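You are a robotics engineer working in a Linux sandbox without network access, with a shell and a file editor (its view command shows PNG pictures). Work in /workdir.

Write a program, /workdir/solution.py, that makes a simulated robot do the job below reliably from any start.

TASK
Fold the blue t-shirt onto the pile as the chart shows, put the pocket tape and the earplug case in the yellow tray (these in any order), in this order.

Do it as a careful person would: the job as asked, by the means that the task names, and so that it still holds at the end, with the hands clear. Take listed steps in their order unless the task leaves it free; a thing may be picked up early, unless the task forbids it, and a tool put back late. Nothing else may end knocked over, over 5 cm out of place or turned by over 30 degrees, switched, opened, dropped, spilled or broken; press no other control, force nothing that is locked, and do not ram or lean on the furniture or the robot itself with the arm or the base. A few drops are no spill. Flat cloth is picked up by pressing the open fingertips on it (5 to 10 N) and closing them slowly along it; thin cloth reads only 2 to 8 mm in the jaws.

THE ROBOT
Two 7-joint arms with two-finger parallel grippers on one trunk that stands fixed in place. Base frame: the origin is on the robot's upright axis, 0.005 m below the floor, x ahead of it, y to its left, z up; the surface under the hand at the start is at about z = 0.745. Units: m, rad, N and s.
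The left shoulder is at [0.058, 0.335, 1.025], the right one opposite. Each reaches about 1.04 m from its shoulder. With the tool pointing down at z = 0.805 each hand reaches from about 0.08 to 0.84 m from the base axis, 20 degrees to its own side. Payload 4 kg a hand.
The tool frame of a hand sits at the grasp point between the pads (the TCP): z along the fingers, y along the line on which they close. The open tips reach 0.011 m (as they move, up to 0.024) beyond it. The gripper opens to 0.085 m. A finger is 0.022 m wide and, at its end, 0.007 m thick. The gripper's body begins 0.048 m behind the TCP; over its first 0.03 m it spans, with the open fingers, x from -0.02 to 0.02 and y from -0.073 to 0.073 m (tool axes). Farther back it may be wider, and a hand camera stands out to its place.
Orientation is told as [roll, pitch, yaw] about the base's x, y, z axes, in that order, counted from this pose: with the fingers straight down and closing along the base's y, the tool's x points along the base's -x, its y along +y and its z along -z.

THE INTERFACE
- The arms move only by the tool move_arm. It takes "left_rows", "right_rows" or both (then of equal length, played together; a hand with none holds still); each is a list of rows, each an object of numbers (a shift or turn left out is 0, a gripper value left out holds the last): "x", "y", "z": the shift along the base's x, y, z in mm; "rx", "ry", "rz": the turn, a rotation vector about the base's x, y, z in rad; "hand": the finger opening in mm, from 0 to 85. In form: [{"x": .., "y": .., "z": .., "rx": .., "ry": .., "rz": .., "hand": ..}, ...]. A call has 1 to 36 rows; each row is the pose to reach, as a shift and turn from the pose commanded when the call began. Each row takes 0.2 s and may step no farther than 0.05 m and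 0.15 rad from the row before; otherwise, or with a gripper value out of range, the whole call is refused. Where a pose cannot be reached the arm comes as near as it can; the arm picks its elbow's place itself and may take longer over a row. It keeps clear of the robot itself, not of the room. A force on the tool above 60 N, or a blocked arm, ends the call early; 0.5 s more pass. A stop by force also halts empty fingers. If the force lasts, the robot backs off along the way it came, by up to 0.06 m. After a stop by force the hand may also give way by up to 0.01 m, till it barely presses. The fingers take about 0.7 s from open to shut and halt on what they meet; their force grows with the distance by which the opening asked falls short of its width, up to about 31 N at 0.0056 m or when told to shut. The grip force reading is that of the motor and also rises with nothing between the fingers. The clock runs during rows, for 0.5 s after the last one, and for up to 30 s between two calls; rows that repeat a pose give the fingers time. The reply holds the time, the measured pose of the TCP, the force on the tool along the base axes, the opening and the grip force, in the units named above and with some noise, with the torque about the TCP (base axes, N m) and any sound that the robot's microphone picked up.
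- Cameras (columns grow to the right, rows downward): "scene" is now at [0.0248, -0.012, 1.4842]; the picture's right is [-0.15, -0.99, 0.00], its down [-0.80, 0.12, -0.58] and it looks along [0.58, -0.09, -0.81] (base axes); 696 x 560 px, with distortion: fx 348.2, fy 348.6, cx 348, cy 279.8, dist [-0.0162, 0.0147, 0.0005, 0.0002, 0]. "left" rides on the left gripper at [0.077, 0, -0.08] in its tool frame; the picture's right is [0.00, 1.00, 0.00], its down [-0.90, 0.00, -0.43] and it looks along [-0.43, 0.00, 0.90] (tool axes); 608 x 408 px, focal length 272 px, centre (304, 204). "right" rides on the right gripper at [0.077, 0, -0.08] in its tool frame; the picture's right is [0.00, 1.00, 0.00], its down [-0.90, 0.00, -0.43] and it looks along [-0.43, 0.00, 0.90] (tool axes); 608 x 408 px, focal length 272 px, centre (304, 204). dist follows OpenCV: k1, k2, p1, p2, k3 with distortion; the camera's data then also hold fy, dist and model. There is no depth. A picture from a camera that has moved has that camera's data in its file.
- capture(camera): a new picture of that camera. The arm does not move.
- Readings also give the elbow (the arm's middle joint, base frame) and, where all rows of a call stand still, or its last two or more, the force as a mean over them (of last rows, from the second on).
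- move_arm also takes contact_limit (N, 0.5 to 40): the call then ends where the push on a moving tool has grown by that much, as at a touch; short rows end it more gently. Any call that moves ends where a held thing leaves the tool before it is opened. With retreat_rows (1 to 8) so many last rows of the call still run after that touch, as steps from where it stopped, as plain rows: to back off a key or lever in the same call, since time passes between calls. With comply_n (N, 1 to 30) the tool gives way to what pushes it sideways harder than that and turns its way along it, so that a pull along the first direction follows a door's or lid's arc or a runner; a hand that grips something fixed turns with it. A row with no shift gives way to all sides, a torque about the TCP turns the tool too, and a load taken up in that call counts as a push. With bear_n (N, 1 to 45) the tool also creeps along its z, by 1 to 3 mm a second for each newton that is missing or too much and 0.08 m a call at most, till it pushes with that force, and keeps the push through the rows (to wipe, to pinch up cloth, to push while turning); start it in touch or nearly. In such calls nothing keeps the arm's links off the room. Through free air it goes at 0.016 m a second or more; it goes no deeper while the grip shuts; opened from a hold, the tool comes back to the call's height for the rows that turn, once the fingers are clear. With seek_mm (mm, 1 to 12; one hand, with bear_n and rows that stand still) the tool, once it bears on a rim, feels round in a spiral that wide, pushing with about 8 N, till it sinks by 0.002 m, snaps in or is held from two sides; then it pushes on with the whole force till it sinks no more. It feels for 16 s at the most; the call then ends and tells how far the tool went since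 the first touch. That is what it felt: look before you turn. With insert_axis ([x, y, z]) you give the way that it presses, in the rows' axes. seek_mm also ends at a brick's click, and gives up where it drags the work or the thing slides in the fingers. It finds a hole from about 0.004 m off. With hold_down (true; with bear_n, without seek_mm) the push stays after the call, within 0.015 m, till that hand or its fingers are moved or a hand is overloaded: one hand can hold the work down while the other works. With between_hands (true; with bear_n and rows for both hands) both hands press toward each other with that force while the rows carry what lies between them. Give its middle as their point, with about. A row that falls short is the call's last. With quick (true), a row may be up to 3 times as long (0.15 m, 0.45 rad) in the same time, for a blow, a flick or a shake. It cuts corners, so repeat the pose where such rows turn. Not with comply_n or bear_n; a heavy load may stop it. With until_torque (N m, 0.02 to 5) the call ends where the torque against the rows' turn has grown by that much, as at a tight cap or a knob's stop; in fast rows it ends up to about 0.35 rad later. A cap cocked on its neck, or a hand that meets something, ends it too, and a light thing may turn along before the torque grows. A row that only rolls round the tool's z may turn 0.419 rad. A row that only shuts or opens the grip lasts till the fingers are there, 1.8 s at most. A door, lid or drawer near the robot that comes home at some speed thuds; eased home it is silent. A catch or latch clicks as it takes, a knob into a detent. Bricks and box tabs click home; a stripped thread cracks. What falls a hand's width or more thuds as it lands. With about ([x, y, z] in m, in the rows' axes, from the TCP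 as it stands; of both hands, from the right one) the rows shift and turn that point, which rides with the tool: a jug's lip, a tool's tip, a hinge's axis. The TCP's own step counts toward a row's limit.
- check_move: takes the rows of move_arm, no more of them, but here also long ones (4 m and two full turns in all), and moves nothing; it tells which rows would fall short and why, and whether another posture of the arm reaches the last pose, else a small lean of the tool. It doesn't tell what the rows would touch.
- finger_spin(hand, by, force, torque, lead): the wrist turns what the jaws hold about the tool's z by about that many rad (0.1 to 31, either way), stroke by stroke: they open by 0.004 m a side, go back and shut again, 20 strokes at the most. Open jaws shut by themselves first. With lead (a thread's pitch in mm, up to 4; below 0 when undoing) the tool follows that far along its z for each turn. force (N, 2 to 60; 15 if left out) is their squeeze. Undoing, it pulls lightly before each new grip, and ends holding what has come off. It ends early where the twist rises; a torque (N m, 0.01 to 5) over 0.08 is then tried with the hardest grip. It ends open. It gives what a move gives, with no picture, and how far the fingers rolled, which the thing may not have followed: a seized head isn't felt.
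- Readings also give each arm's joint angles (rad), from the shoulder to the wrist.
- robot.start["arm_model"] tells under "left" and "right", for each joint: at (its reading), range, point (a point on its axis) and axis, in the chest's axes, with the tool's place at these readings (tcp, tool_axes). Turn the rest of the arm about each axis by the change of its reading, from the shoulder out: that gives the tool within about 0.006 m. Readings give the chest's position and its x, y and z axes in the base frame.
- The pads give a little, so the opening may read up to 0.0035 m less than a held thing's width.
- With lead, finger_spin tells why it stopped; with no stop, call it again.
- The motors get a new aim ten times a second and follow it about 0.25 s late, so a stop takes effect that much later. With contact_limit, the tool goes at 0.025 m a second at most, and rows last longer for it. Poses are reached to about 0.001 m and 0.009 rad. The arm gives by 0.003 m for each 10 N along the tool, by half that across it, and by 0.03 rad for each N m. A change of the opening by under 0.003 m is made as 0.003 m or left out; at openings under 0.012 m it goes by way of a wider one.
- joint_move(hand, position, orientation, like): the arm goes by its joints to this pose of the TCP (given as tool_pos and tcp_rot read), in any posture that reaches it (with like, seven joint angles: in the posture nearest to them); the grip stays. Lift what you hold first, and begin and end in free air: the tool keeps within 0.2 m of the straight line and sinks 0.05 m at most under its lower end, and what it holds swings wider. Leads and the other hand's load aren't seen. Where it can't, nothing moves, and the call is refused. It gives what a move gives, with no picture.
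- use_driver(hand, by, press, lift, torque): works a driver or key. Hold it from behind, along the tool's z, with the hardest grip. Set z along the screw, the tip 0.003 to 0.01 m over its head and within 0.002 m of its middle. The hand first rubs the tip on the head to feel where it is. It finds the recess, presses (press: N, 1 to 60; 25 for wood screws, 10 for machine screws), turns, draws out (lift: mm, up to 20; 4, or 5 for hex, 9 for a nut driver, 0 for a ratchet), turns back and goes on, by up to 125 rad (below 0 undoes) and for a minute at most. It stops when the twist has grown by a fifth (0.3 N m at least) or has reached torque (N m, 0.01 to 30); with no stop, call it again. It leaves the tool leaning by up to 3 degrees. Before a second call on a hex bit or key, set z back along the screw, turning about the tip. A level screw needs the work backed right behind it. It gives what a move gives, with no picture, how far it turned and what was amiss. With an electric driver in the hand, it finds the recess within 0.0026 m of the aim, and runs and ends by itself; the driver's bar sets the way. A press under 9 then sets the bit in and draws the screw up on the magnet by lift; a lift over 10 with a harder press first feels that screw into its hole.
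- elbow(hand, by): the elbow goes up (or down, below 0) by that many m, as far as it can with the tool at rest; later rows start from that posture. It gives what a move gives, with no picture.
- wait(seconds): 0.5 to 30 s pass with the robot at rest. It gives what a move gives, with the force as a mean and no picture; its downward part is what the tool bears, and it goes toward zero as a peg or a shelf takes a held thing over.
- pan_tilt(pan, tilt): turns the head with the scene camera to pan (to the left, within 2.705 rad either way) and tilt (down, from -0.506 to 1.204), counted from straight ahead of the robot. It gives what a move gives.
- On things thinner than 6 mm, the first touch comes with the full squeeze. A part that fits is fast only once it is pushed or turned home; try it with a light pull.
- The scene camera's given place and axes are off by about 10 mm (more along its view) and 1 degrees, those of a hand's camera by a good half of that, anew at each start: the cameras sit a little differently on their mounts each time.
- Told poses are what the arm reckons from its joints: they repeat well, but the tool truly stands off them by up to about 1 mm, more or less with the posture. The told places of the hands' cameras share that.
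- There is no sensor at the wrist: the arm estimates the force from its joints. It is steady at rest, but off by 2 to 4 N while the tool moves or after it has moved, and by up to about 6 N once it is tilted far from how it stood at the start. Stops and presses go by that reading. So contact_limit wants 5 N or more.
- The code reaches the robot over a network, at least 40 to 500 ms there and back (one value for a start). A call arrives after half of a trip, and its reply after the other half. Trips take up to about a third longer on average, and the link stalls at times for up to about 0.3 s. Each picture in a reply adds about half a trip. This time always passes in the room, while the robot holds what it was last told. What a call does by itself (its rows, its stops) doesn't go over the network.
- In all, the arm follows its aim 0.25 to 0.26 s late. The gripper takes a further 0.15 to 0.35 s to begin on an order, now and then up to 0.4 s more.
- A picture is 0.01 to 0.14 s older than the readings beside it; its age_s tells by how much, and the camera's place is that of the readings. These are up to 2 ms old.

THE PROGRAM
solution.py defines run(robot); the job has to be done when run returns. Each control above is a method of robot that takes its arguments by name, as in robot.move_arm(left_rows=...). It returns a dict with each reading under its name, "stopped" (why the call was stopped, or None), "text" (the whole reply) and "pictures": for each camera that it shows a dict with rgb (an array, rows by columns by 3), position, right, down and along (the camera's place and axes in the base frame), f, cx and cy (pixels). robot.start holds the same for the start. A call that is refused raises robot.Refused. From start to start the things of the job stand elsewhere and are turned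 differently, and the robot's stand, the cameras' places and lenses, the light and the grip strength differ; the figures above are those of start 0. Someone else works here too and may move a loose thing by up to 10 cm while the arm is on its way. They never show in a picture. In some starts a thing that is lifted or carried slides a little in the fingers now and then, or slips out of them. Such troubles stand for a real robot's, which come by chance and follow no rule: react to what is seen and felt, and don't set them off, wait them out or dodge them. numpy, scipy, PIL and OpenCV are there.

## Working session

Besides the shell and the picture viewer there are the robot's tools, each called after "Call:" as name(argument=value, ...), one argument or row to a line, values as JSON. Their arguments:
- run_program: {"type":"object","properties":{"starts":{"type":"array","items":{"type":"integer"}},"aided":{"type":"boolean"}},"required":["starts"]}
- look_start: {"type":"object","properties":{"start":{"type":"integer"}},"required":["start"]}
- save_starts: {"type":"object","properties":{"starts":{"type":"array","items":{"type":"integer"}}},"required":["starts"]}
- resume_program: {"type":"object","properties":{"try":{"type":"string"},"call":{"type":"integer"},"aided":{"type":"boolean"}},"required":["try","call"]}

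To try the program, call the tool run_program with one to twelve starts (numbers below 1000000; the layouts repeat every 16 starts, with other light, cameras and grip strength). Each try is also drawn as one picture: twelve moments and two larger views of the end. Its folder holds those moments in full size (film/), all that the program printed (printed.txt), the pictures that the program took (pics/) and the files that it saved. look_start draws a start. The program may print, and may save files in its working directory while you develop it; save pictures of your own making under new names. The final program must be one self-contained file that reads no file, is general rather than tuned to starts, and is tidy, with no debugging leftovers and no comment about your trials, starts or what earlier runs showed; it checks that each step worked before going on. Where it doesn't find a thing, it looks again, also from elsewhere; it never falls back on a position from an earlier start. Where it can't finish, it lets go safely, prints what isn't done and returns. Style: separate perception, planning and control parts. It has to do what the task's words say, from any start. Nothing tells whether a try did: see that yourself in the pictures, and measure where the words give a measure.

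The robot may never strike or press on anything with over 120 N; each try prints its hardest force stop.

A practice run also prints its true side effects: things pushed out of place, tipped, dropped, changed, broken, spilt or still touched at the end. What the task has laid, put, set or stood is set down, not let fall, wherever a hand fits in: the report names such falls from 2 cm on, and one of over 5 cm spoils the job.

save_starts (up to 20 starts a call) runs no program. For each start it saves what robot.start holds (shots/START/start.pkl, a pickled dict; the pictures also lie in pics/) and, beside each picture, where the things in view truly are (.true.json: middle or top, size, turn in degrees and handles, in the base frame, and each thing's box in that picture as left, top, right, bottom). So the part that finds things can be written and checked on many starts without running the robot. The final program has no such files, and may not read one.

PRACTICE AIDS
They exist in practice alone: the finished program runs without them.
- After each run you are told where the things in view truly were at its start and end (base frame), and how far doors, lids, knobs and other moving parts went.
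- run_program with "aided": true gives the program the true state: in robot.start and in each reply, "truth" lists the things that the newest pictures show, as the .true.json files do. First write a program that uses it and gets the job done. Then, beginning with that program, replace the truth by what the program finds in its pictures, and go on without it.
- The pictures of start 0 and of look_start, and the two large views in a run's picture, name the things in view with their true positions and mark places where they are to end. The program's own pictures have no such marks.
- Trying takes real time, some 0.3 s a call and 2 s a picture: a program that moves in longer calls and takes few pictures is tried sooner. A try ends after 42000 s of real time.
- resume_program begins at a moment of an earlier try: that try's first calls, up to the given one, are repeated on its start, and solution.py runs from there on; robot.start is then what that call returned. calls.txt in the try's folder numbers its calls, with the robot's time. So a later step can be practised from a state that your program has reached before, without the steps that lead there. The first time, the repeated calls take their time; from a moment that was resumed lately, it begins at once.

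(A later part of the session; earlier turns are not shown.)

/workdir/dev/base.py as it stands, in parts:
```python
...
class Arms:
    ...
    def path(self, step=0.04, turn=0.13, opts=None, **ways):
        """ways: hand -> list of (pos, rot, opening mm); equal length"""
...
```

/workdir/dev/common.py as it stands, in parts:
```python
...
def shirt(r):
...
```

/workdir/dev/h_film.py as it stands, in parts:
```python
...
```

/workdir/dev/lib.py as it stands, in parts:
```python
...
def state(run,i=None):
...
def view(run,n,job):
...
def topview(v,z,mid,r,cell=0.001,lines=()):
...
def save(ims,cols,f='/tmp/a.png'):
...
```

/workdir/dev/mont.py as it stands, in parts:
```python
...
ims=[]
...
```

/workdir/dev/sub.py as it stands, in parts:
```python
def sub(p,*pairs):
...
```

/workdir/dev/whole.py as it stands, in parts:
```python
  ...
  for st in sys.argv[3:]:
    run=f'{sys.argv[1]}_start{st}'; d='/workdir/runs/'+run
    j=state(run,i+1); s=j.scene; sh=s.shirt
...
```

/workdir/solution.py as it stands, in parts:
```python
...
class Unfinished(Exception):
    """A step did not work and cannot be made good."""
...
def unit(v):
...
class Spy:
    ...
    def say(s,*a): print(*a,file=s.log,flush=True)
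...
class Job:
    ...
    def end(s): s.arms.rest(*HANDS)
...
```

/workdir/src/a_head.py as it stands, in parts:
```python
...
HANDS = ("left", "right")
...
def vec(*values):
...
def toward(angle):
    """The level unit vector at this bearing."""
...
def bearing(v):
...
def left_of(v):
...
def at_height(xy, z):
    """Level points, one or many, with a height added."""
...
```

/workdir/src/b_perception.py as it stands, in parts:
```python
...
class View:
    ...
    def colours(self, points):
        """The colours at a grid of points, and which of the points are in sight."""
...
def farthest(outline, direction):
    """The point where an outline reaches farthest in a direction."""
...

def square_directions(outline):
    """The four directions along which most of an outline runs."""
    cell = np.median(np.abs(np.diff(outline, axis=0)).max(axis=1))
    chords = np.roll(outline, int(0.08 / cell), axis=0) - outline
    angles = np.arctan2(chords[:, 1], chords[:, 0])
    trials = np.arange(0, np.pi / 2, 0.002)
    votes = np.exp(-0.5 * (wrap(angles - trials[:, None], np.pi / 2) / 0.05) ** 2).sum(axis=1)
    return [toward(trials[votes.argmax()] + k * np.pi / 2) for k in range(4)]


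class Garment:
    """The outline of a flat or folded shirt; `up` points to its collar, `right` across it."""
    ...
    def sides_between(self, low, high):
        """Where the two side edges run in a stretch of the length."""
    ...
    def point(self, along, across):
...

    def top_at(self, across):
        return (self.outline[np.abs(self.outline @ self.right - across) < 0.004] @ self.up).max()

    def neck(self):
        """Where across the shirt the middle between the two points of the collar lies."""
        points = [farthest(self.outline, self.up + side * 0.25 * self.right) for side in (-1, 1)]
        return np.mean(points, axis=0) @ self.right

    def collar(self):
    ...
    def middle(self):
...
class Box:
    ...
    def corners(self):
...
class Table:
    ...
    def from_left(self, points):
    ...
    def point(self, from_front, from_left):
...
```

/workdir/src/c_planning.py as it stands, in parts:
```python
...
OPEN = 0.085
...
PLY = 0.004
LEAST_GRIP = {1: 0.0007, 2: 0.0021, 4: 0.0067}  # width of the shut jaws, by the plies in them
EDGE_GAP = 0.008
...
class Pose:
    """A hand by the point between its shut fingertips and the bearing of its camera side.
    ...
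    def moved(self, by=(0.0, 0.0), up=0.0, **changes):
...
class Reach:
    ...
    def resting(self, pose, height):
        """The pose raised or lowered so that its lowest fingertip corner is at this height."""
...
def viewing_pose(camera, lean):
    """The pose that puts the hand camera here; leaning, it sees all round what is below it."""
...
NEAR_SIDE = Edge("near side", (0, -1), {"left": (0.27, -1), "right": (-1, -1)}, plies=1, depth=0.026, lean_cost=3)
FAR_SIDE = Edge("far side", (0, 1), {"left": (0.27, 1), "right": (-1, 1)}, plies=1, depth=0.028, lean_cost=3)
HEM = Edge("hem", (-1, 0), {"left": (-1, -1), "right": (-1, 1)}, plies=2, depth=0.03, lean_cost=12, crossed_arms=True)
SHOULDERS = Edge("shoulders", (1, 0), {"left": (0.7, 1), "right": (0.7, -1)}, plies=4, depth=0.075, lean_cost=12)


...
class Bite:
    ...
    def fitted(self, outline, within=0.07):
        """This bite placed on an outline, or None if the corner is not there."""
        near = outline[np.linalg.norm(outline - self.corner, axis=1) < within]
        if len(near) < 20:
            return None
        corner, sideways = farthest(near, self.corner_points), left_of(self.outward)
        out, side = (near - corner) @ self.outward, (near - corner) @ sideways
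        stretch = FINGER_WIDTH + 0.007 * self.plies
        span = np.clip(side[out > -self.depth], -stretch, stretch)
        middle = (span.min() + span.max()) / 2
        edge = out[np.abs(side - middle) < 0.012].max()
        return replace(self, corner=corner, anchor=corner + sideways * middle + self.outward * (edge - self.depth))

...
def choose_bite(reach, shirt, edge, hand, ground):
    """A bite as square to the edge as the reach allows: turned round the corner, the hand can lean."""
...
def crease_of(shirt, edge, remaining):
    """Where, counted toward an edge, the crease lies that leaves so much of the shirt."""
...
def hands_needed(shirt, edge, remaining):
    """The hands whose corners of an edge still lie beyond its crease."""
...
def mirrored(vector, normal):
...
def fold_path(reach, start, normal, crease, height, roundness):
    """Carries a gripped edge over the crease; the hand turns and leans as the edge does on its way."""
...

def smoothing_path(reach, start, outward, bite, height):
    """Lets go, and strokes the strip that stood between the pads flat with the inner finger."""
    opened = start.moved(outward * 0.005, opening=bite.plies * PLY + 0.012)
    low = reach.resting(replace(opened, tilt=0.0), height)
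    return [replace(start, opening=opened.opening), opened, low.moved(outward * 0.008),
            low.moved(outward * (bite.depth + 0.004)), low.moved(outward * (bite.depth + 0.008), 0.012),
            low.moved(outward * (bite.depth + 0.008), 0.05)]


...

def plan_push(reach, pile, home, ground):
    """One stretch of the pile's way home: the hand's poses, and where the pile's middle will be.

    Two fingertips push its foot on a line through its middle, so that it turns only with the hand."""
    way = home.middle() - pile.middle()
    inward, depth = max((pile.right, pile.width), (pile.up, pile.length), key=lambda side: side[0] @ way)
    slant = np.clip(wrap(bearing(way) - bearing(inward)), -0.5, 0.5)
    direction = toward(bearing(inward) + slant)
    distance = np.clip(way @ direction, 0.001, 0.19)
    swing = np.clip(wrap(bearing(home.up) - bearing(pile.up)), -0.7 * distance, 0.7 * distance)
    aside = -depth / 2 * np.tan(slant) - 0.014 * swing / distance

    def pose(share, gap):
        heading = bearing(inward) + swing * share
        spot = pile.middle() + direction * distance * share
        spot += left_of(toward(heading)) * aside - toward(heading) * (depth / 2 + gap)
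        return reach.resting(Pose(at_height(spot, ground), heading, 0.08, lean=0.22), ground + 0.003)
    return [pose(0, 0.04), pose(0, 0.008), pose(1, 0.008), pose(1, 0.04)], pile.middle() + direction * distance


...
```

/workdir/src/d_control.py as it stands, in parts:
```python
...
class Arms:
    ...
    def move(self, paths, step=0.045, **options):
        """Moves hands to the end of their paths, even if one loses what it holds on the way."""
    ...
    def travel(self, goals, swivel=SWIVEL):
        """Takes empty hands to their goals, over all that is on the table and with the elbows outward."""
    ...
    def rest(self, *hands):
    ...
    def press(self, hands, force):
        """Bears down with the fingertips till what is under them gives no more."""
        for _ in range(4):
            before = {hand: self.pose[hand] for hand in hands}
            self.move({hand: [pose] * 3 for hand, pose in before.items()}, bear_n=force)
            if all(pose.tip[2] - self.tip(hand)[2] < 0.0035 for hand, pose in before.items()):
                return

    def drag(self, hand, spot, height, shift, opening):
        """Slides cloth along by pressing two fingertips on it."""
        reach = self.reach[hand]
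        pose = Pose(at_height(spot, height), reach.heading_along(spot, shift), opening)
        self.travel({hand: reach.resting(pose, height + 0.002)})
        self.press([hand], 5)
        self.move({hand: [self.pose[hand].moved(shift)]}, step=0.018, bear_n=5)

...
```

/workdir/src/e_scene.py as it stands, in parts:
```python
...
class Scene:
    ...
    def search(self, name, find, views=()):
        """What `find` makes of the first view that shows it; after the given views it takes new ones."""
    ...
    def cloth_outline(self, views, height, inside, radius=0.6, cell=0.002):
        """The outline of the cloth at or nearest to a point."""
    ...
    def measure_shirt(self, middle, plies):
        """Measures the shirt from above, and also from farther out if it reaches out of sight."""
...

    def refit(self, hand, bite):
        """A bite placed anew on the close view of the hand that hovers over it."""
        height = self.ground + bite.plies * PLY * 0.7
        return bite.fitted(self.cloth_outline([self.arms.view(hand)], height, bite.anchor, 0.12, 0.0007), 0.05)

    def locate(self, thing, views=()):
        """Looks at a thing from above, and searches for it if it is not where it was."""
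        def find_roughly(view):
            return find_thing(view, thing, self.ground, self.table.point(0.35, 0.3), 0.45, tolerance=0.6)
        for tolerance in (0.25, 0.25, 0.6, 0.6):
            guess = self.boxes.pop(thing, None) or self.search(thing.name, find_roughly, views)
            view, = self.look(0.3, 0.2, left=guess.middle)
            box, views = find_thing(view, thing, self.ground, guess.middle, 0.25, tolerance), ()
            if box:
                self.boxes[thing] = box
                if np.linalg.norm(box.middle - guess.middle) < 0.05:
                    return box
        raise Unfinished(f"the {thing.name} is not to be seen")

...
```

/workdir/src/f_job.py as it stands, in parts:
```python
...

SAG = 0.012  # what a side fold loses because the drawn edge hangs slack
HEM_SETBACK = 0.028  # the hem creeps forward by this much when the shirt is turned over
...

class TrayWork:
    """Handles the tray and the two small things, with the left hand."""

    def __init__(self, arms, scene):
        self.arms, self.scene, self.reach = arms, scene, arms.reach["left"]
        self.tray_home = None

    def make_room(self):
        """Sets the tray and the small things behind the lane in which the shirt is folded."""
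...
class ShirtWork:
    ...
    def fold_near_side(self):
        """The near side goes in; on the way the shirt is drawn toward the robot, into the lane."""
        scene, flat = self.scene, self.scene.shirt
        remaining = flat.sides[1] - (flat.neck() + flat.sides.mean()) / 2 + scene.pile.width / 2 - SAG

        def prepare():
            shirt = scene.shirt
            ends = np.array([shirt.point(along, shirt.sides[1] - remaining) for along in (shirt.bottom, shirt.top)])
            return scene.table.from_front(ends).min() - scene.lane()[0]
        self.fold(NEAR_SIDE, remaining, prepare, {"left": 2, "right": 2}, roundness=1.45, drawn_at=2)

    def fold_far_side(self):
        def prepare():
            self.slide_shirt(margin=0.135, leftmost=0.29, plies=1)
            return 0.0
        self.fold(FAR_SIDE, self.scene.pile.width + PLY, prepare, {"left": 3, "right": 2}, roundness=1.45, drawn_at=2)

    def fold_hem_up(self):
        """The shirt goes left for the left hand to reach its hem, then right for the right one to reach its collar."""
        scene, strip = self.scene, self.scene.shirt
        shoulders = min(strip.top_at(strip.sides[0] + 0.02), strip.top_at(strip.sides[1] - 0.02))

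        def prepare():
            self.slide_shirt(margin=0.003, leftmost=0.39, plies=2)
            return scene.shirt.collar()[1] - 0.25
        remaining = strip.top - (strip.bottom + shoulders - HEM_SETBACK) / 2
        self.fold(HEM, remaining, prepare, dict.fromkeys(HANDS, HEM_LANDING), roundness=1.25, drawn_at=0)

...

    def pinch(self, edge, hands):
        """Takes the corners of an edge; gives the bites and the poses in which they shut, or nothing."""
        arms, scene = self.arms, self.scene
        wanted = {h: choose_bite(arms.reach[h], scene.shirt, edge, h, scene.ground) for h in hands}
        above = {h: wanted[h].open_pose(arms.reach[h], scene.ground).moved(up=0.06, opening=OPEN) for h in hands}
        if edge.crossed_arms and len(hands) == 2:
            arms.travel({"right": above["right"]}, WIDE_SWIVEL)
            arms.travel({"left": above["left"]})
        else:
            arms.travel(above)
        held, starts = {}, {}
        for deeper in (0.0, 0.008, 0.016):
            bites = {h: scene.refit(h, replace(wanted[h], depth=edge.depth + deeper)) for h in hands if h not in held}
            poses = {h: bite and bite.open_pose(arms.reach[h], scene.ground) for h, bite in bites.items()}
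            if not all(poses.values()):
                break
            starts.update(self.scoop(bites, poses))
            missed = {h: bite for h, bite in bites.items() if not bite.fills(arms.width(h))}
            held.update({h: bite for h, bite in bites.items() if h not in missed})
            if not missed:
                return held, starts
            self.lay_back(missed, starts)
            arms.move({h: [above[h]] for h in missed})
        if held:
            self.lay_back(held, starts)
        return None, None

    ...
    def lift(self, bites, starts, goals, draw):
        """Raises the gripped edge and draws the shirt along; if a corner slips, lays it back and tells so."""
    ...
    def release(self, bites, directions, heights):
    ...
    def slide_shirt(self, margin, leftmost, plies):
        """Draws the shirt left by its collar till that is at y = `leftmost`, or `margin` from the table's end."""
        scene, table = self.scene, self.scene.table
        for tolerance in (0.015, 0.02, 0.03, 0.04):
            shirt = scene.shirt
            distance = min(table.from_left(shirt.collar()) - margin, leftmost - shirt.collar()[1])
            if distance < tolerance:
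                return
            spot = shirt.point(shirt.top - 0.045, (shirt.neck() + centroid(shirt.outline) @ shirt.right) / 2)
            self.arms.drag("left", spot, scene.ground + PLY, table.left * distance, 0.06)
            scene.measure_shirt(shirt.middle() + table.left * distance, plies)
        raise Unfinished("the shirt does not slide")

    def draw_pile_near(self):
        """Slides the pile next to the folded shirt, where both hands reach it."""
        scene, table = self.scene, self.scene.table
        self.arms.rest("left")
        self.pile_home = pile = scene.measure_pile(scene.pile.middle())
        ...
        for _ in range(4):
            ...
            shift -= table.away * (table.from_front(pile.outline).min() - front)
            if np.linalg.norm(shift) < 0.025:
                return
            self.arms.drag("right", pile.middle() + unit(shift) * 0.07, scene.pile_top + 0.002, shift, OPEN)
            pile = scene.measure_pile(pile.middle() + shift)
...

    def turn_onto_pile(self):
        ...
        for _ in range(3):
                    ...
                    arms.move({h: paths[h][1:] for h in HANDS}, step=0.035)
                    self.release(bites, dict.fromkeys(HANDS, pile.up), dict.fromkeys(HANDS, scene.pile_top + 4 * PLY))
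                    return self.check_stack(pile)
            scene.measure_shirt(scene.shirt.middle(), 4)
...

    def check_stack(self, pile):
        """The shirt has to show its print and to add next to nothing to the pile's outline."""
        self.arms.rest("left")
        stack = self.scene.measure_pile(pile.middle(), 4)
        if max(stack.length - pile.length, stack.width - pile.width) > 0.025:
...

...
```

View /tmp/a.png

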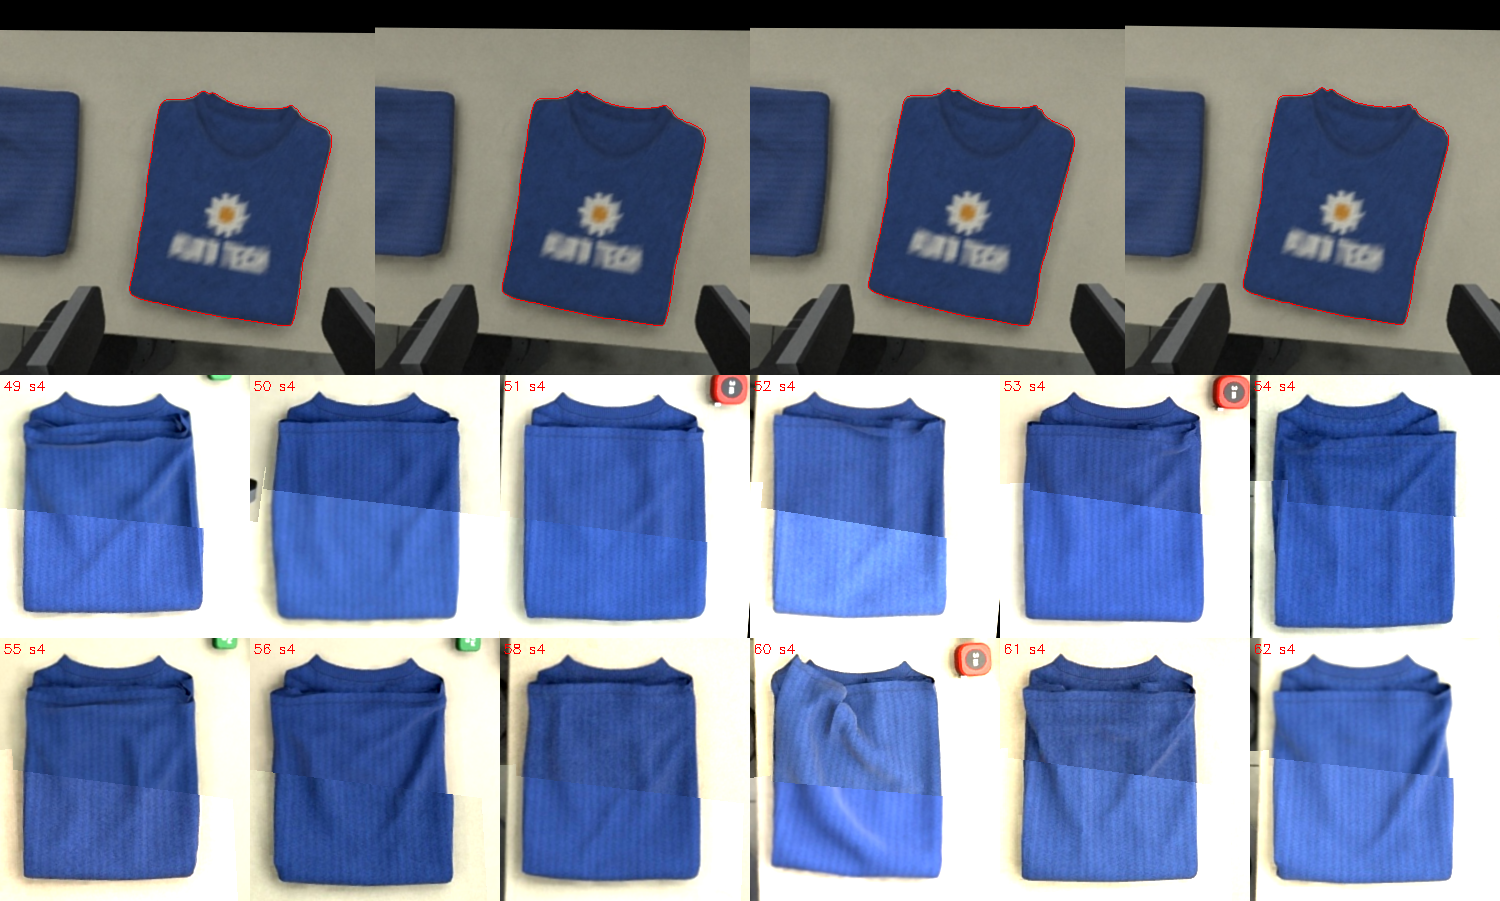

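```bash
cd /workdir && python3 dev/mont.py /tmp/a.png 6 260 $( (ls runs/023_start53/v*_f4scoop_left.jpg; ls runs/023_start60/v*_f4scoop_left.jpg; ls runs/023_start60/v*_s4_left.jpg | tail -2 | head -1; ls runs/023_start60/v*_f4scoop_right.jpg | head -1;  ls runs/023_start54/v*_s4_left.jpg | tail -2 | head -1; ls runs/023_start54/v*_s4_right.jpg | tail -2 | head -1; ls runs/023_start54/v*_f4*; for s in 49 61 62; do ls runs/023_start$s/v*_f4land*; done ) | sed 's/$/@124,100,484,408/'); cat > /tmp/p.py <<'E'
exec(open('/workdir/dev/lib.py').read())
import ast
for d in sorted(glob.glob('/workdir/runs/023*')):
    run=d.split('/')[-1]; log=open(d+'/log.txt').read()
    s=state(run,4).scene.shirt; R=np.column_stack([s.up,s.right])
    m=re.findall(r'LAND s4 (\[\[.*\]\]) (\[.*\])',log)[-1]; c,n=np.array(ast.literal_eval(m[0])),np.array(ast.literal_eval(m[1]))
    t=ast.literal_eval(re.search(r'true blue t-shirt (.*)',log.split('=== STEP 4')[1])[1])
    f=lambda c,n:np.round((np.array(c)[:2,:2]-np.array(n)[:2])@R*1e3).astype(int).tolist()
    def off(txt):
        a,b=[ast.literal_eval(re.search(r'true folded t-shirt%s (.*)'%k,txt)[1]) for k in('True','False')]
        u=toward(np.radians(a['yaw']+90)); return np.round((np.array(b['centre'])-a['centre'])[:2]@np.column_stack([u,-left_of(u)])*1e3).tolist()
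    try: o=[off(log.split(f'=== STEP {i}')[1]) for i in (0,5,7)]
    except Exception: o=''
    print(run[-2:],re.search('VARIANT (.*)',log)[1],'land',f(c,n),'after',f(t['own_corners'],t['neck']),'lower shirt',o)
E
python3 /tmp/p.py
```

```text
49 5.5 land [[-24, 34], [-56, -51]] after [[-21, 31], [-56, -51]] lower shirt [[17.0, 12.0], [17.0, 11.0], [17.0, 11.0]]
50 5.5 land [[-31, 60], [-45, -70]] after [[-26, 59], [-44, -71]] lower shirt [[17.0, 4.0], [18.0, 8.0], [16.0, 1.0]]
51 4 land [[-37, 81], [-34, -34]] after [[-33, 73], [-34, -33]] lower shirt [[16.0, 1.0], [17.0, 13.0], [16.0, -4.0]]
52 4 land [[-17, 64], [-19, -36]] after [[-17, 62], [-19, -36]] lower shirt [[18.0, 8.0], [17.0, -1.0], [19.0, 4.0]]
53 4 land [[-26, 39], [-48, -90]] after [[-25, 33], [-47, -91]] lower shirt [[16.0, -1.0], [16.0, 3.0], [17.0, -5.0]]
54 4 land [[-44, 75], [-73, -77]] after [[-42, 72], [-74, -77]] lower shirt [[18.0, 8.0], [16.0, 13.0], [17.0, 4.0]]
55 4 land [[-25, 37], [-47, -88]] after [[-26, 34], [-48, -88]] lower shirt [[16.0, -1.0], [17.0, 0.0], [17.0, -5.0]]
56 5.5 land [[-36, 49], [-63, -125]] after [[-24, 45], [-63, -126]] lower shirt 
58 5.5 land [[-20, 41], [-34, -68]] after [[-20, 37], [-34, -68]] lower shirt [[14.0, 4.0], [13.0, 1.0], [14.0, 4.0]]
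60 5.5 land [[-35, 11], [-38, -92]] after [[-8, 13], [1, -131]] lower shirt [[16.0, -1.0], [17.0, 7.0], [17.0, -6.0]]
61 5.5 land [[-24, 68], [-67, -107]] after [[-21, 59], [-67, -107]] lower shirt [[13.0, 1.0], [11.0, -0.0], [12.0, -0.0]]
62 5.5 land [[-53, 51], [-65, -109]] after [[-28, 58], [-66, -109]] lower shirt [[16.0, 5.0], [17.0, 8.0], [16.0, 0.0]]
```

View /tmp/a.png

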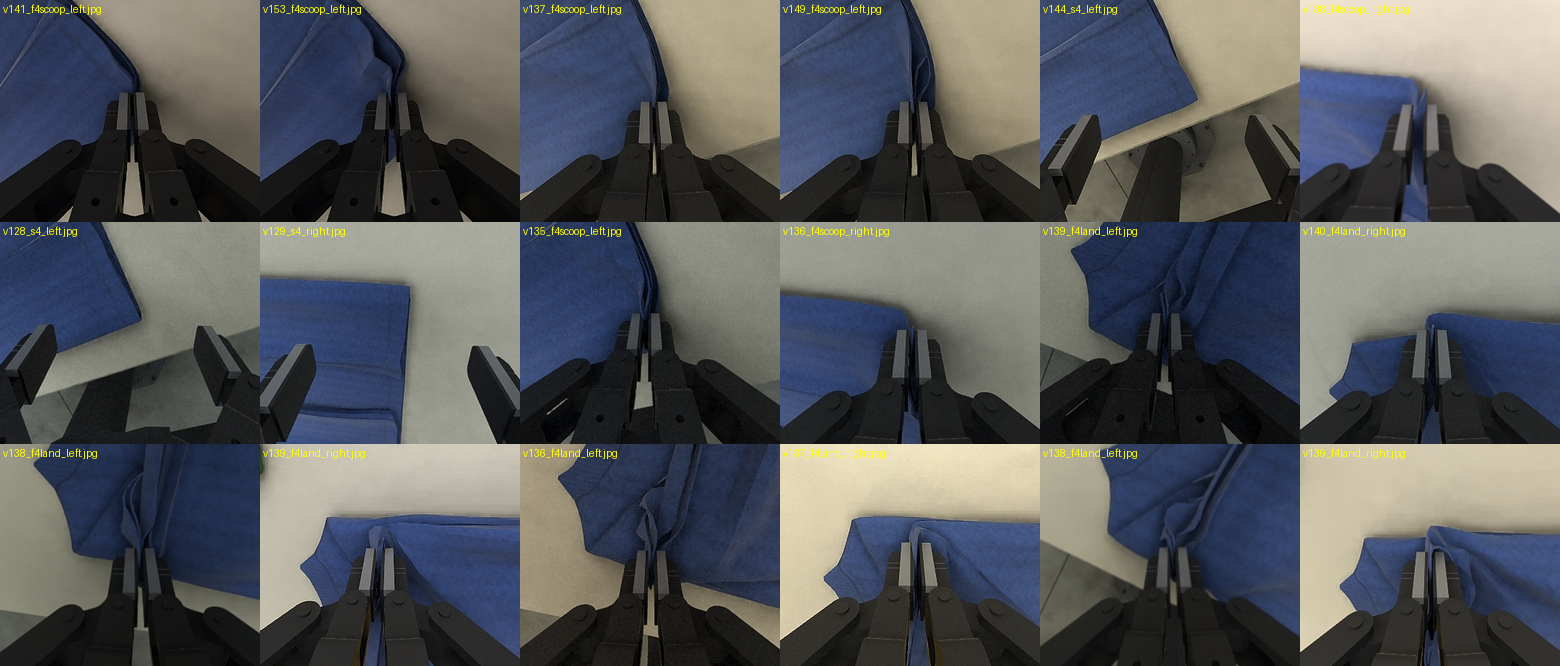

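```bash
cd /workdir && cat > /tmp/p.py <<'E'
exec(open('/workdir/dev/lib.py').read())
import ast
ims=[]
num=lambda f:int(f.split('/v')[-1][:3])
for d in sorted(glob.glob('/workdir/runs/023*')):
    run=d.split('/')[-1]; j=state(run,4); s=j.scene
    F={h:sorted(glob.glob(d+f'/v*_s4_{h}.jpg')) for h in HANDS}
    V={h:[view(run,num(f),j) for f in F[h]] for h in HANDS}
    k=[i for i,v in enumerate(V['left']) if v.place[2]<1.05][0]
    sh=Garment(s.cloth_outline([V[h][k-1] for h in HANDS],s.ground+0.0056,s.shirt.middle()+vec(0,0.1)),s.shirt.up)
    cs=[]
    for h in HANDS:
        b=choose_bite(j.arms.reach[h],sh,HEM,h,s.ground); b2=b.fitted(s.cloth_outline([V[h][k]],s.ground+0.0056,b.anchor,0.12,0.0007),0.05); cs.append((b.corner,b2.corner))
    cs=np.array(cs); top=sh.sides_between(sh.top-0.12,sh.top-0.06)
    v=view(run,num(sorted(glob.glob(d+'/v*_f4land_right.jpg'))[-1]),j)
    log=open(d+'/log.txt').read(); n=np.array(ast.literal_eval(re.findall(r'LAND s4 (\[\[.*\]\]) (\[.*\])',log)[-1][1]))[:2]
    draw=sh.collar()[1]-0.25
    print(run[-2:],'up %.1f table %.1f'%(np.degrees(bearing(sh.up)),np.degrees(bearing(s.table.left))),'hem-top far view',((cs[:,0]@sh.right-top)*1e3).round(),'close',((cs[:,1]@sh.right-top)*1e3).round(),'along',((cs[:,1]@sh.up-sh.bottom)*1e3).round(),'true neck - expected',((n-(sh.collar()-sh.up*draw))@np.column_stack([sh.up,sh.right])*1e3).round())
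    v.rgb=np.clip((v.rgb-10)*2,0,255); im=topview(v,s.ground+0.012,n+sh.point(-0.04,0.11),0.09,0.00072); cv2.putText(im,run[-2:],(3,15),0,0.5,(255,0,0)); ims.append(im)
save(ims,6)
E
python3 /tmp/p.py
```

```text
49 up 84.6 table 85.2 hem-top far view [7. 0.] close [6. 2.] along [-3. -5.] true neck - expected [-13.  11.]
50 up 96.4 table 95.6 hem-top far view [-0.  4.] close [1. 6.] along [-1. -3.] true neck - expected [-21. -10.]
51 up 92.1 table 91.5 hem-top far view [-2.  1.] close [-4. -3.] along [-4. -4.] true neck - expected [-13.  -1.]
52 up 91.8 table 91.9 hem-top far view [ 4. -3.] close [1. 1.] along [-4. -4.] true neck - expected [-15.   4.]
53 up 90.0 table 90.0 hem-top far view [-4.  1.] close [-6. -4.] along [2. 2.] true neck - expected [-17.   7.]
54 up 92.1 table 91.4 hem-top far view [-5.  6.] close [-5.  2.] along [ 4. -0.] true neck - expected [-11. -23.]
55 up 86.1 table 86.7 hem-top far view [-0.  1.] close [2. 2.] along [0. 1.] true neck - expected [-12.   4.]
56 up 85.9 table 85.4 hem-top far view [-1. 13.] close [-6.  5.] along [ 3. -1.] true neck - expected [-19.  10.]
58 up 89.7 table 90.6 hem-top far view [-2.  1.] close [-4. -1.] along [-2. -4.] true neck - expected [-15.   7.]
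60 up 86.2 table 86.8 hem-top far view [ 0. -1.] close [3. 6.] along [-3. -4.] true neck - expected [-23.   3.]
61 up 89.4 table 89.7 hem-top far view [-3.  5.] close [-4.  4.] along [ 0. -2.] true neck - expected [-12.   1.]
62 up 88.6 table 88.3 hem-top far view [-4. 14.] close [-4. 10.] along [ 1. -4.] true neck - expected [-14.  -1.]
```

View /tmp/a.png

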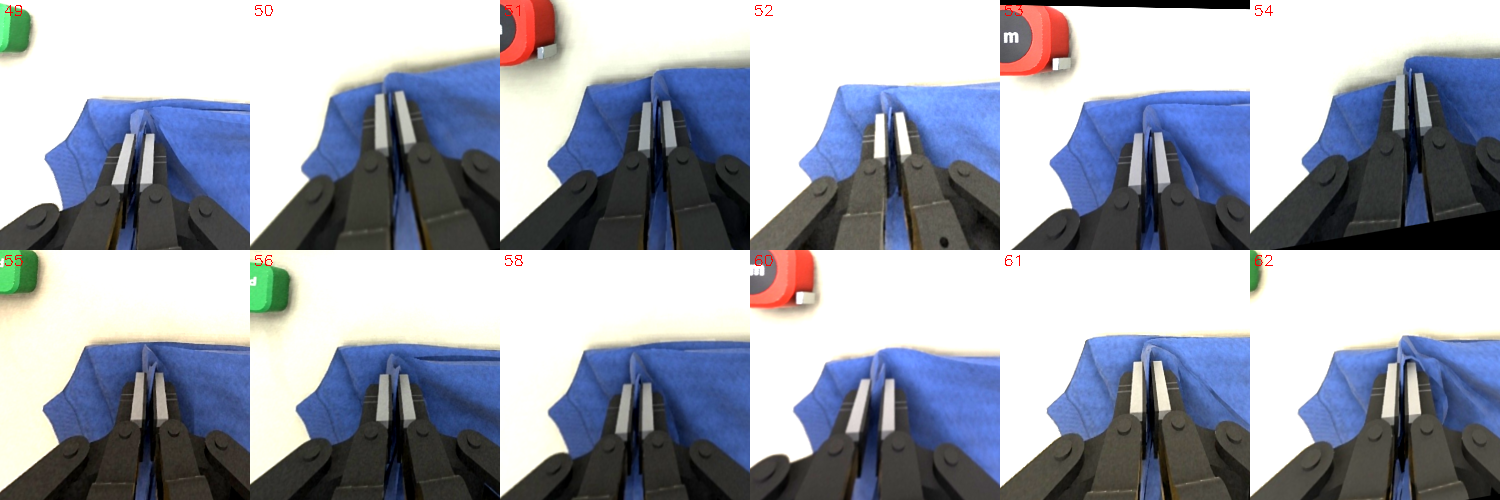

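```bash
cd /workdir && cat > dev/collar.py <<'E'
"""collar.py RUN starts: close-up of the collar end on the pile; lines at 150 and 175 mm from the pile's middle"""
exec(open('/workdir/dev/lib.py').read())
ims=[]; num=lambda f:int(f.split('/v')[-1][:3])
for st in sys.argv[2:]:
    run=f'{sys.argv[1]}_start{st}'; d='/workdir/runs/'+run; j=state(run,7); p=state(run,6).scene.pile
    v=view(run,num(sorted(glob.glob(d+'/v*_h1_right.jpg'))[1]),j)
    al,ac=np.meshgrid(0.21-np.arange(0,0.2,0.0009),np.arange(-0.17,0.17,0.0009),indexing='ij')
    im=v.colours(at_height(p.middle()+p.point(al[...,None],ac[...,None]),j.scene.pile_top+0.015))[0]
    im=np.clip((im-15)*170/np.median(im[150:,100:280,2]),0,255).astype(np.uint8).copy()
    for a in (0.15,0.175): y=int((0.21-a)/0.0009); cv2.line(im,(0,y),(25,y),(255,0,0)); cv2.line(im,(350,y),(378,y),(255,0,0))
    cv2.putText(im,st,(3,15),0,0.5,(255,0,0)); ims.append(im)
save(ims,4)
E
python3 dev/collar.py 023 49 50 51 52 53 55 61 62; cp /tmp/a.png /tmp/b.png; python3 dev/mont.py /tmp/a.png 4 378 $(for s in 52 62; do ls runs/023_start$s/v*_f6*; done); python3 -c "
from PIL import Image; import numpy as np
Image.fromarray(np.vstack([np.array(Image.open(f'/tmp/{c}.png'))[:,:1500] for c in 'ba'])).save('/tmp/a.png')"
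```

```text
(no output)
```

View /tmp/a.png

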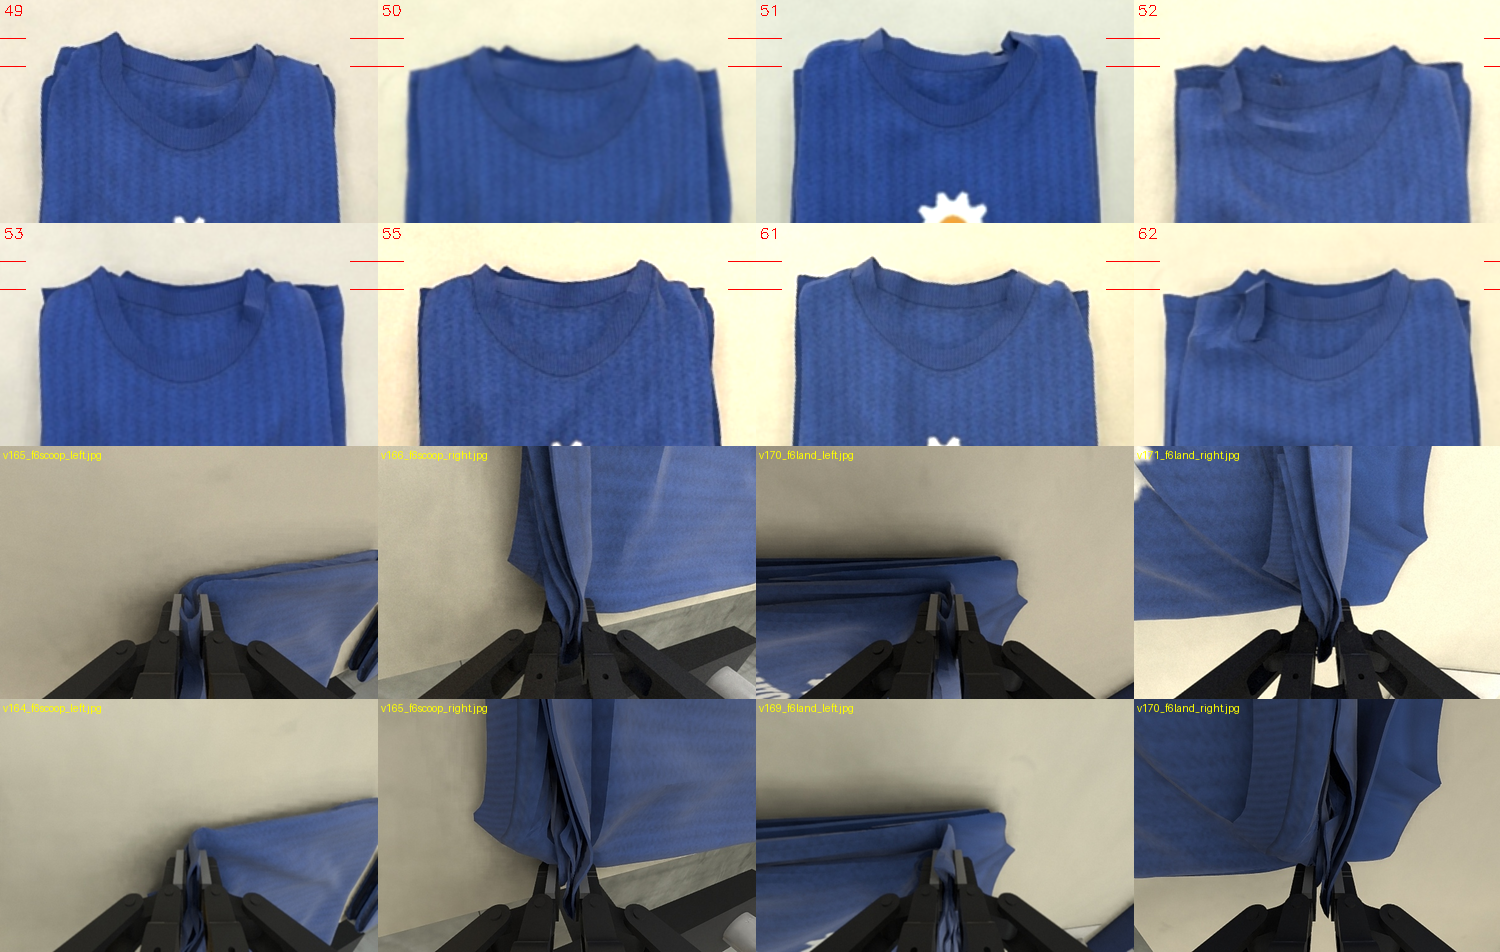

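```bash
cd /workdir && cp -r src old/src_v4 && cat > /tmp/e.py <<'E'
exec(open('/workdir/dev/sub.py').read())
sub('b_perception.py',(("    def top_at","    def neck"),'''    def shoulders(self):
        """Where along the shirt the two corners beside the collar lie."""
        return np.mean([farthest(self.outline, self.point(0.7, side)) for side in (-1, 1)], axis=0) @ self.up

'''),
('''def square_directions''','''def corner_near(outline, place, direction, within):
    """The corner of an outline that points in a direction and lies near a place, or None."""
    near = outline[np.linalg.norm(outline - place, axis=1) < within]
    return farthest(near, direction) if len(near) >= 20 else None


def square_directions'''))
sub('c_planning.py',
("2: 0.0021","2: 0.0017"),
("plies=4, depth=0.075, lean_cost=12)\n",'''plies=4, depth=0.078, lean_cost=12)


@dataclass(frozen=True)
class Fold:
    """How an edge is carried over: the roundness of its arch, the station on it at which the
    shirt is drawn along, and the plies that lie under each hand at the end."""
    edge: Edge
    roundness: float
    drawn_at: int
    landing_plies: dict


NEAR_FOLD = Fold(NEAR_SIDE, roundness=1.45, drawn_at=2, landing_plies={"left": 2, "right": 2})
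FAR_FOLD = Fold(FAR_SIDE, roundness=1.45, drawn_at=2, landing_plies={"left": 3, "right": 2})
HEM_FOLD = Fold(HEM, roundness=1.25, drawn_at=0, landing_plies={"left": 4, "right": 4})
SAG = 0.011  # what the near fold loses because its edge hangs slack while it is drawn
HEM_SETBACK = 0.04  # behind the shoulders: the hem creeps forward when the shirt is turned over
'''),
('''        near = outline[np.linalg.norm(outline - self.corner, axis=1) < within]
        if len(near) < 20:
            return None
        corner, sideways = farthest(near, self.corner_points), left_of(self.outward)
''','''        corner, sideways = corner_near(outline, self.corner, self.corner_points, within), left_of(self.outward)
        if corner is None:
            return None
        near = outline[np.linalg.norm(outline - corner, axis=1) < within]
'''),
('''def smoothing_path''','''def landing_corrections(planned, wanted, normal):
    """Shifts that bring carried corners to where they are wanted, without stretching the edge between them."""
    errors = {hand: wanted[hand] - planned[hand] for hand in planned}
    across = np.mean(list(errors.values()), axis=0) @ left_of(normal) * left_of(normal)
    return {hand: error @ normal * normal + across for hand, error in errors.items()}


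def smoothing_path'''),
('''def plan_push''','''def collar_stroke(reach, pile, pile_top):
    """The open fingertips pass lightly from the chest out over the collar."""
    stations = [(0.06, 0.045), (0.08, STROKE + 0.004), (0.11, STROKE), (0.18, STROKE - 0.003), (0.2, 0.03)]
    return [reach.resting(Pose(at_height(pile.middle() + pile.up * along, pile_top), bearing(pile.up)), pile_top + height)
            for along, height in stations]


STROKE = 0.012


def plan_push'''))
sub('d_control.py',("self.press([hand], 5)","self.press([hand], force)"),("step=0.018, bear_n=5)","step=0.018, bear_n=force)"),("shift, opening):","shift, opening, force):"))
sub('e_scene.py',(("    def refit","    def locate"),'''    def close_outline(self, hand, place, plies):
        """The cloth's outline round a place, as the hand that hovers there sees it."""
        return self.cloth_outline([self.arms.view(hand)], self.ground + plies * PLY * 0.7, place, 0.12, 0.0007)

    def refit(self, hand, bite):
        return bite.fitted(self.close_outline(hand, bite.anchor, bite.plies), 0.05)

'''))
sub('f_job.py',
(("SAG = 0.012","class TrayWork"),""),
('self.fold(NEAR_SIDE, remaining, prepare, {"left": 2, "right": 2}, roundness=1.45, drawn_at=2)','self.fold(NEAR_FOLD, remaining, prepare)'),
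('self.fold(FAR_SIDE, self.scene.pile.width + PLY, prepare, {"left": 3, "right": 2}, roundness=1.45, drawn_at=2)','self.fold(FAR_FOLD, self.scene.pile.width + 0.006, prepare)'),
("        shoulders = min(strip.top_at(strip.sides[0] + 0.02), strip.top_at(strip.sides[1] - 0.02))\n",""),
(("        remaining = strip.top","    def pinch"),'''        self.fold(HEM_FOLD, strip.top - (strip.bottom + strip.shoulders() - HEM_SETBACK) / 2, prepare)

    def fold(self, fold, remaining, prepare):
        """Folds an edge in till so much of the shirt remains; a corner left behind is fetched again.

        `prepare` brings the edge within reach and tells how far to draw the shirt by it."""
        scene, edge = self.scene, fold.edge
        for _ in range(5):
            hands = hands_needed(scene.shirt, edge, remaining)
            if not hands:
                if abs(scene.shirt.edge(*edge.outward) - crease_of(scene.shirt, edge, remaining)) > 0.04:
                    break
                return
            draw = max(0.0, prepare()) if len(hands) == 2 else 0.0
            shirt = scene.shirt
            normal, crease = shirt.point(*edge.outward), crease_of(shirt, edge, remaining) + draw
            self.carry_over(fold, hands, normal, crease, normal * draw)
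            middle = shirt.middle() + normal * (crease - remaining / 2 - shirt.middle() @ normal)
            scene.measure_shirt(middle, 2 * edge.plies)
        raise Unfinished(f"the {edge.name} could not be folded")

    def carry_over(self, fold, hands, normal, crease, draw):
        """One try at taking an edge, drawing the shirt by it and laying it beyond the crease."""
        arms = self.arms
        bites, starts = self.pinch(fold.edge, hands)
        if not bites:
            return
        heights = {h: self.scene.ground + fold.landing_plies[h] * PLY for h in hands}
        paths = {h: fold_path(arms.reach[h], starts[h].moved(draw), normal, crease, heights[h] + PLY, fold.roundness)
                 for h in hands}
        if not self.lift(bites, starts, {h: paths[h][fold.drawn_at] for h in hands}, draw):
            return
        paths = {h: path[fold.drawn_at + 1:] for h, path in paths.items()}
        if fold.edge is HEM:
            arms.move({h: path[:-2] for h, path in paths.items()}, step=0.04)
            shifts = self.aim_hem({h: mirrored(bites[h].corner + draw, normal) + 2 * crease * normal for h in hands})
            paths = {h: [pose.moved(shifts[h]) for pose in path[-2:]] for h, path in paths.items()}
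        arms.move(paths, step=0.04)
        self.release(bites, {h: mirrored(bites[h].outward, normal) for h in hands}, heights)

    def aim_hem(self, planned):
        """Looks at the shoulders past the carried hem; tells how far each of its corners has to shift."""
        shirt, wanted = self.scene.shirt, dict(planned)
        for hand, corner in planned.items():
            expected = corner + shirt.up * HEM_SETBACK
            outline = self.scene.close_outline(hand, corner, 2)
            shoulder = corner_near(outline, expected, shirt.point(0.7, HEM.corners[hand][1]), 0.05)
            if shoulder is not None:
                wanted[hand] = corner + shoulder - expected
        return landing_corrections(planned, wanted, shirt.up)

'''),
('''            bites = {h: scene.refit(h, replace(wanted[h], depth=edge.depth + deeper)) for h in hands if h not in held}''',
'''            depth = min(edge.depth + deeper, SHOULDERS.depth)
            bites = {h: scene.refit(h, replace(wanted[h], depth=depth)) for h in hands if h not in held}'''),
("table.left * distance, 0.06)","table.left * distance, 0.06, force=6)"),
("shift, OPEN)","shift, OPEN, force=8)"),
('''        for _ in range(4):
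            shift = table.left * (table.from_left(pile''','''        for tolerance in (0.025, 0.025, 0.035, 0.05):
            shift = table.left * (table.from_left(pile'''),
("if np.linalg.norm(shift) < 0.025:","if np.linalg.norm(shift) < tolerance:"),
('''                    self.release(bites, dict.fromkeys(HANDS, pile.up), dict.fromkeys(HANDS, scene.pile_top + 4 * PLY))
''','''                    self.smooth_on_pile(bites, pile)
'''),
('''    def check_stack(self, pile):
        """The shirt has to show its print and to add next to nothing to the pile's outline."""
        self.arms.rest("left")
''','''    def smooth_on_pile(self, bites, pile):
        """Lets go of the shoulders, strokes them out to the corners, and then the collar between them."""
        arms, top = self.arms, self.scene.pile_top
        outward = {h: unit(pile.point(1, side)) for h, side in zip(HANDS, (-0.12, 0.12))}
        self.release(bites, outward, dict.fromkeys(HANDS, top + 4 * PLY))
        arms.rest("left")
        start, *stroke = collar_stroke(arms.reach["right"], pile, top)
        arms.travel({"right": start})
        arms.move({"right": stroke}, step=0.012)

    def check_stack(self, pile):
        """The shirt has to show its print and to add next to nothing to the pile's outline."""
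'''))
E
python3 /tmp/e.py && cat > dev/h_x.py <<'E'
def variant(job,spy,k):
    global HEM_SETBACK,STROKE,collar_stroke,landing_corrections
    HEM_SETBACK=(0.036,0.046)[k%2]; STROKE=(0.009,0.013)[k//2%2]; spy.say('VARIANT',HEM_SETBACK,STROKE)
    cs,lc=collar_stroke,landing_corrections
    def collar_stroke(r,pile,top):
        tag=spy.tag; spy.tag='f6pre'; job.arms.travel({'right':viewing_pose(at_height(pile.middle()+vec(0.04,0.02),top+0.34),lean=0.4)}); job.arms.view('right'); spy.tag=tag
        t=spy.truth['blue t-shirt']; loc=lambda p:np.round((np.array(p)[...,:2]-pile.middle())@np.column_stack([pile.up,pile.right])*1e3).astype(int).tolist()
        spy.say('PRE',loc(t['corners']),loc(t['neck']),round((t['top_z']-top)*1e3))
        return cs(r,pile,top)
    def landing_corrections(p,w,n):
        spy.say('AIM',{h:((w[h]-p[h])@np.column_stack([-n,left_of(n)])*1e3).round().tolist() for h in p}); return lc(p,w,n)
E
python3 dev/build.py dev 0 7 - dev/h_film.py dev/h_scan.py dev/h_x.py; python3 -m pyflakes solution.py 2>&1 | head
```

```text
python3.13: No module named pyflakes
```

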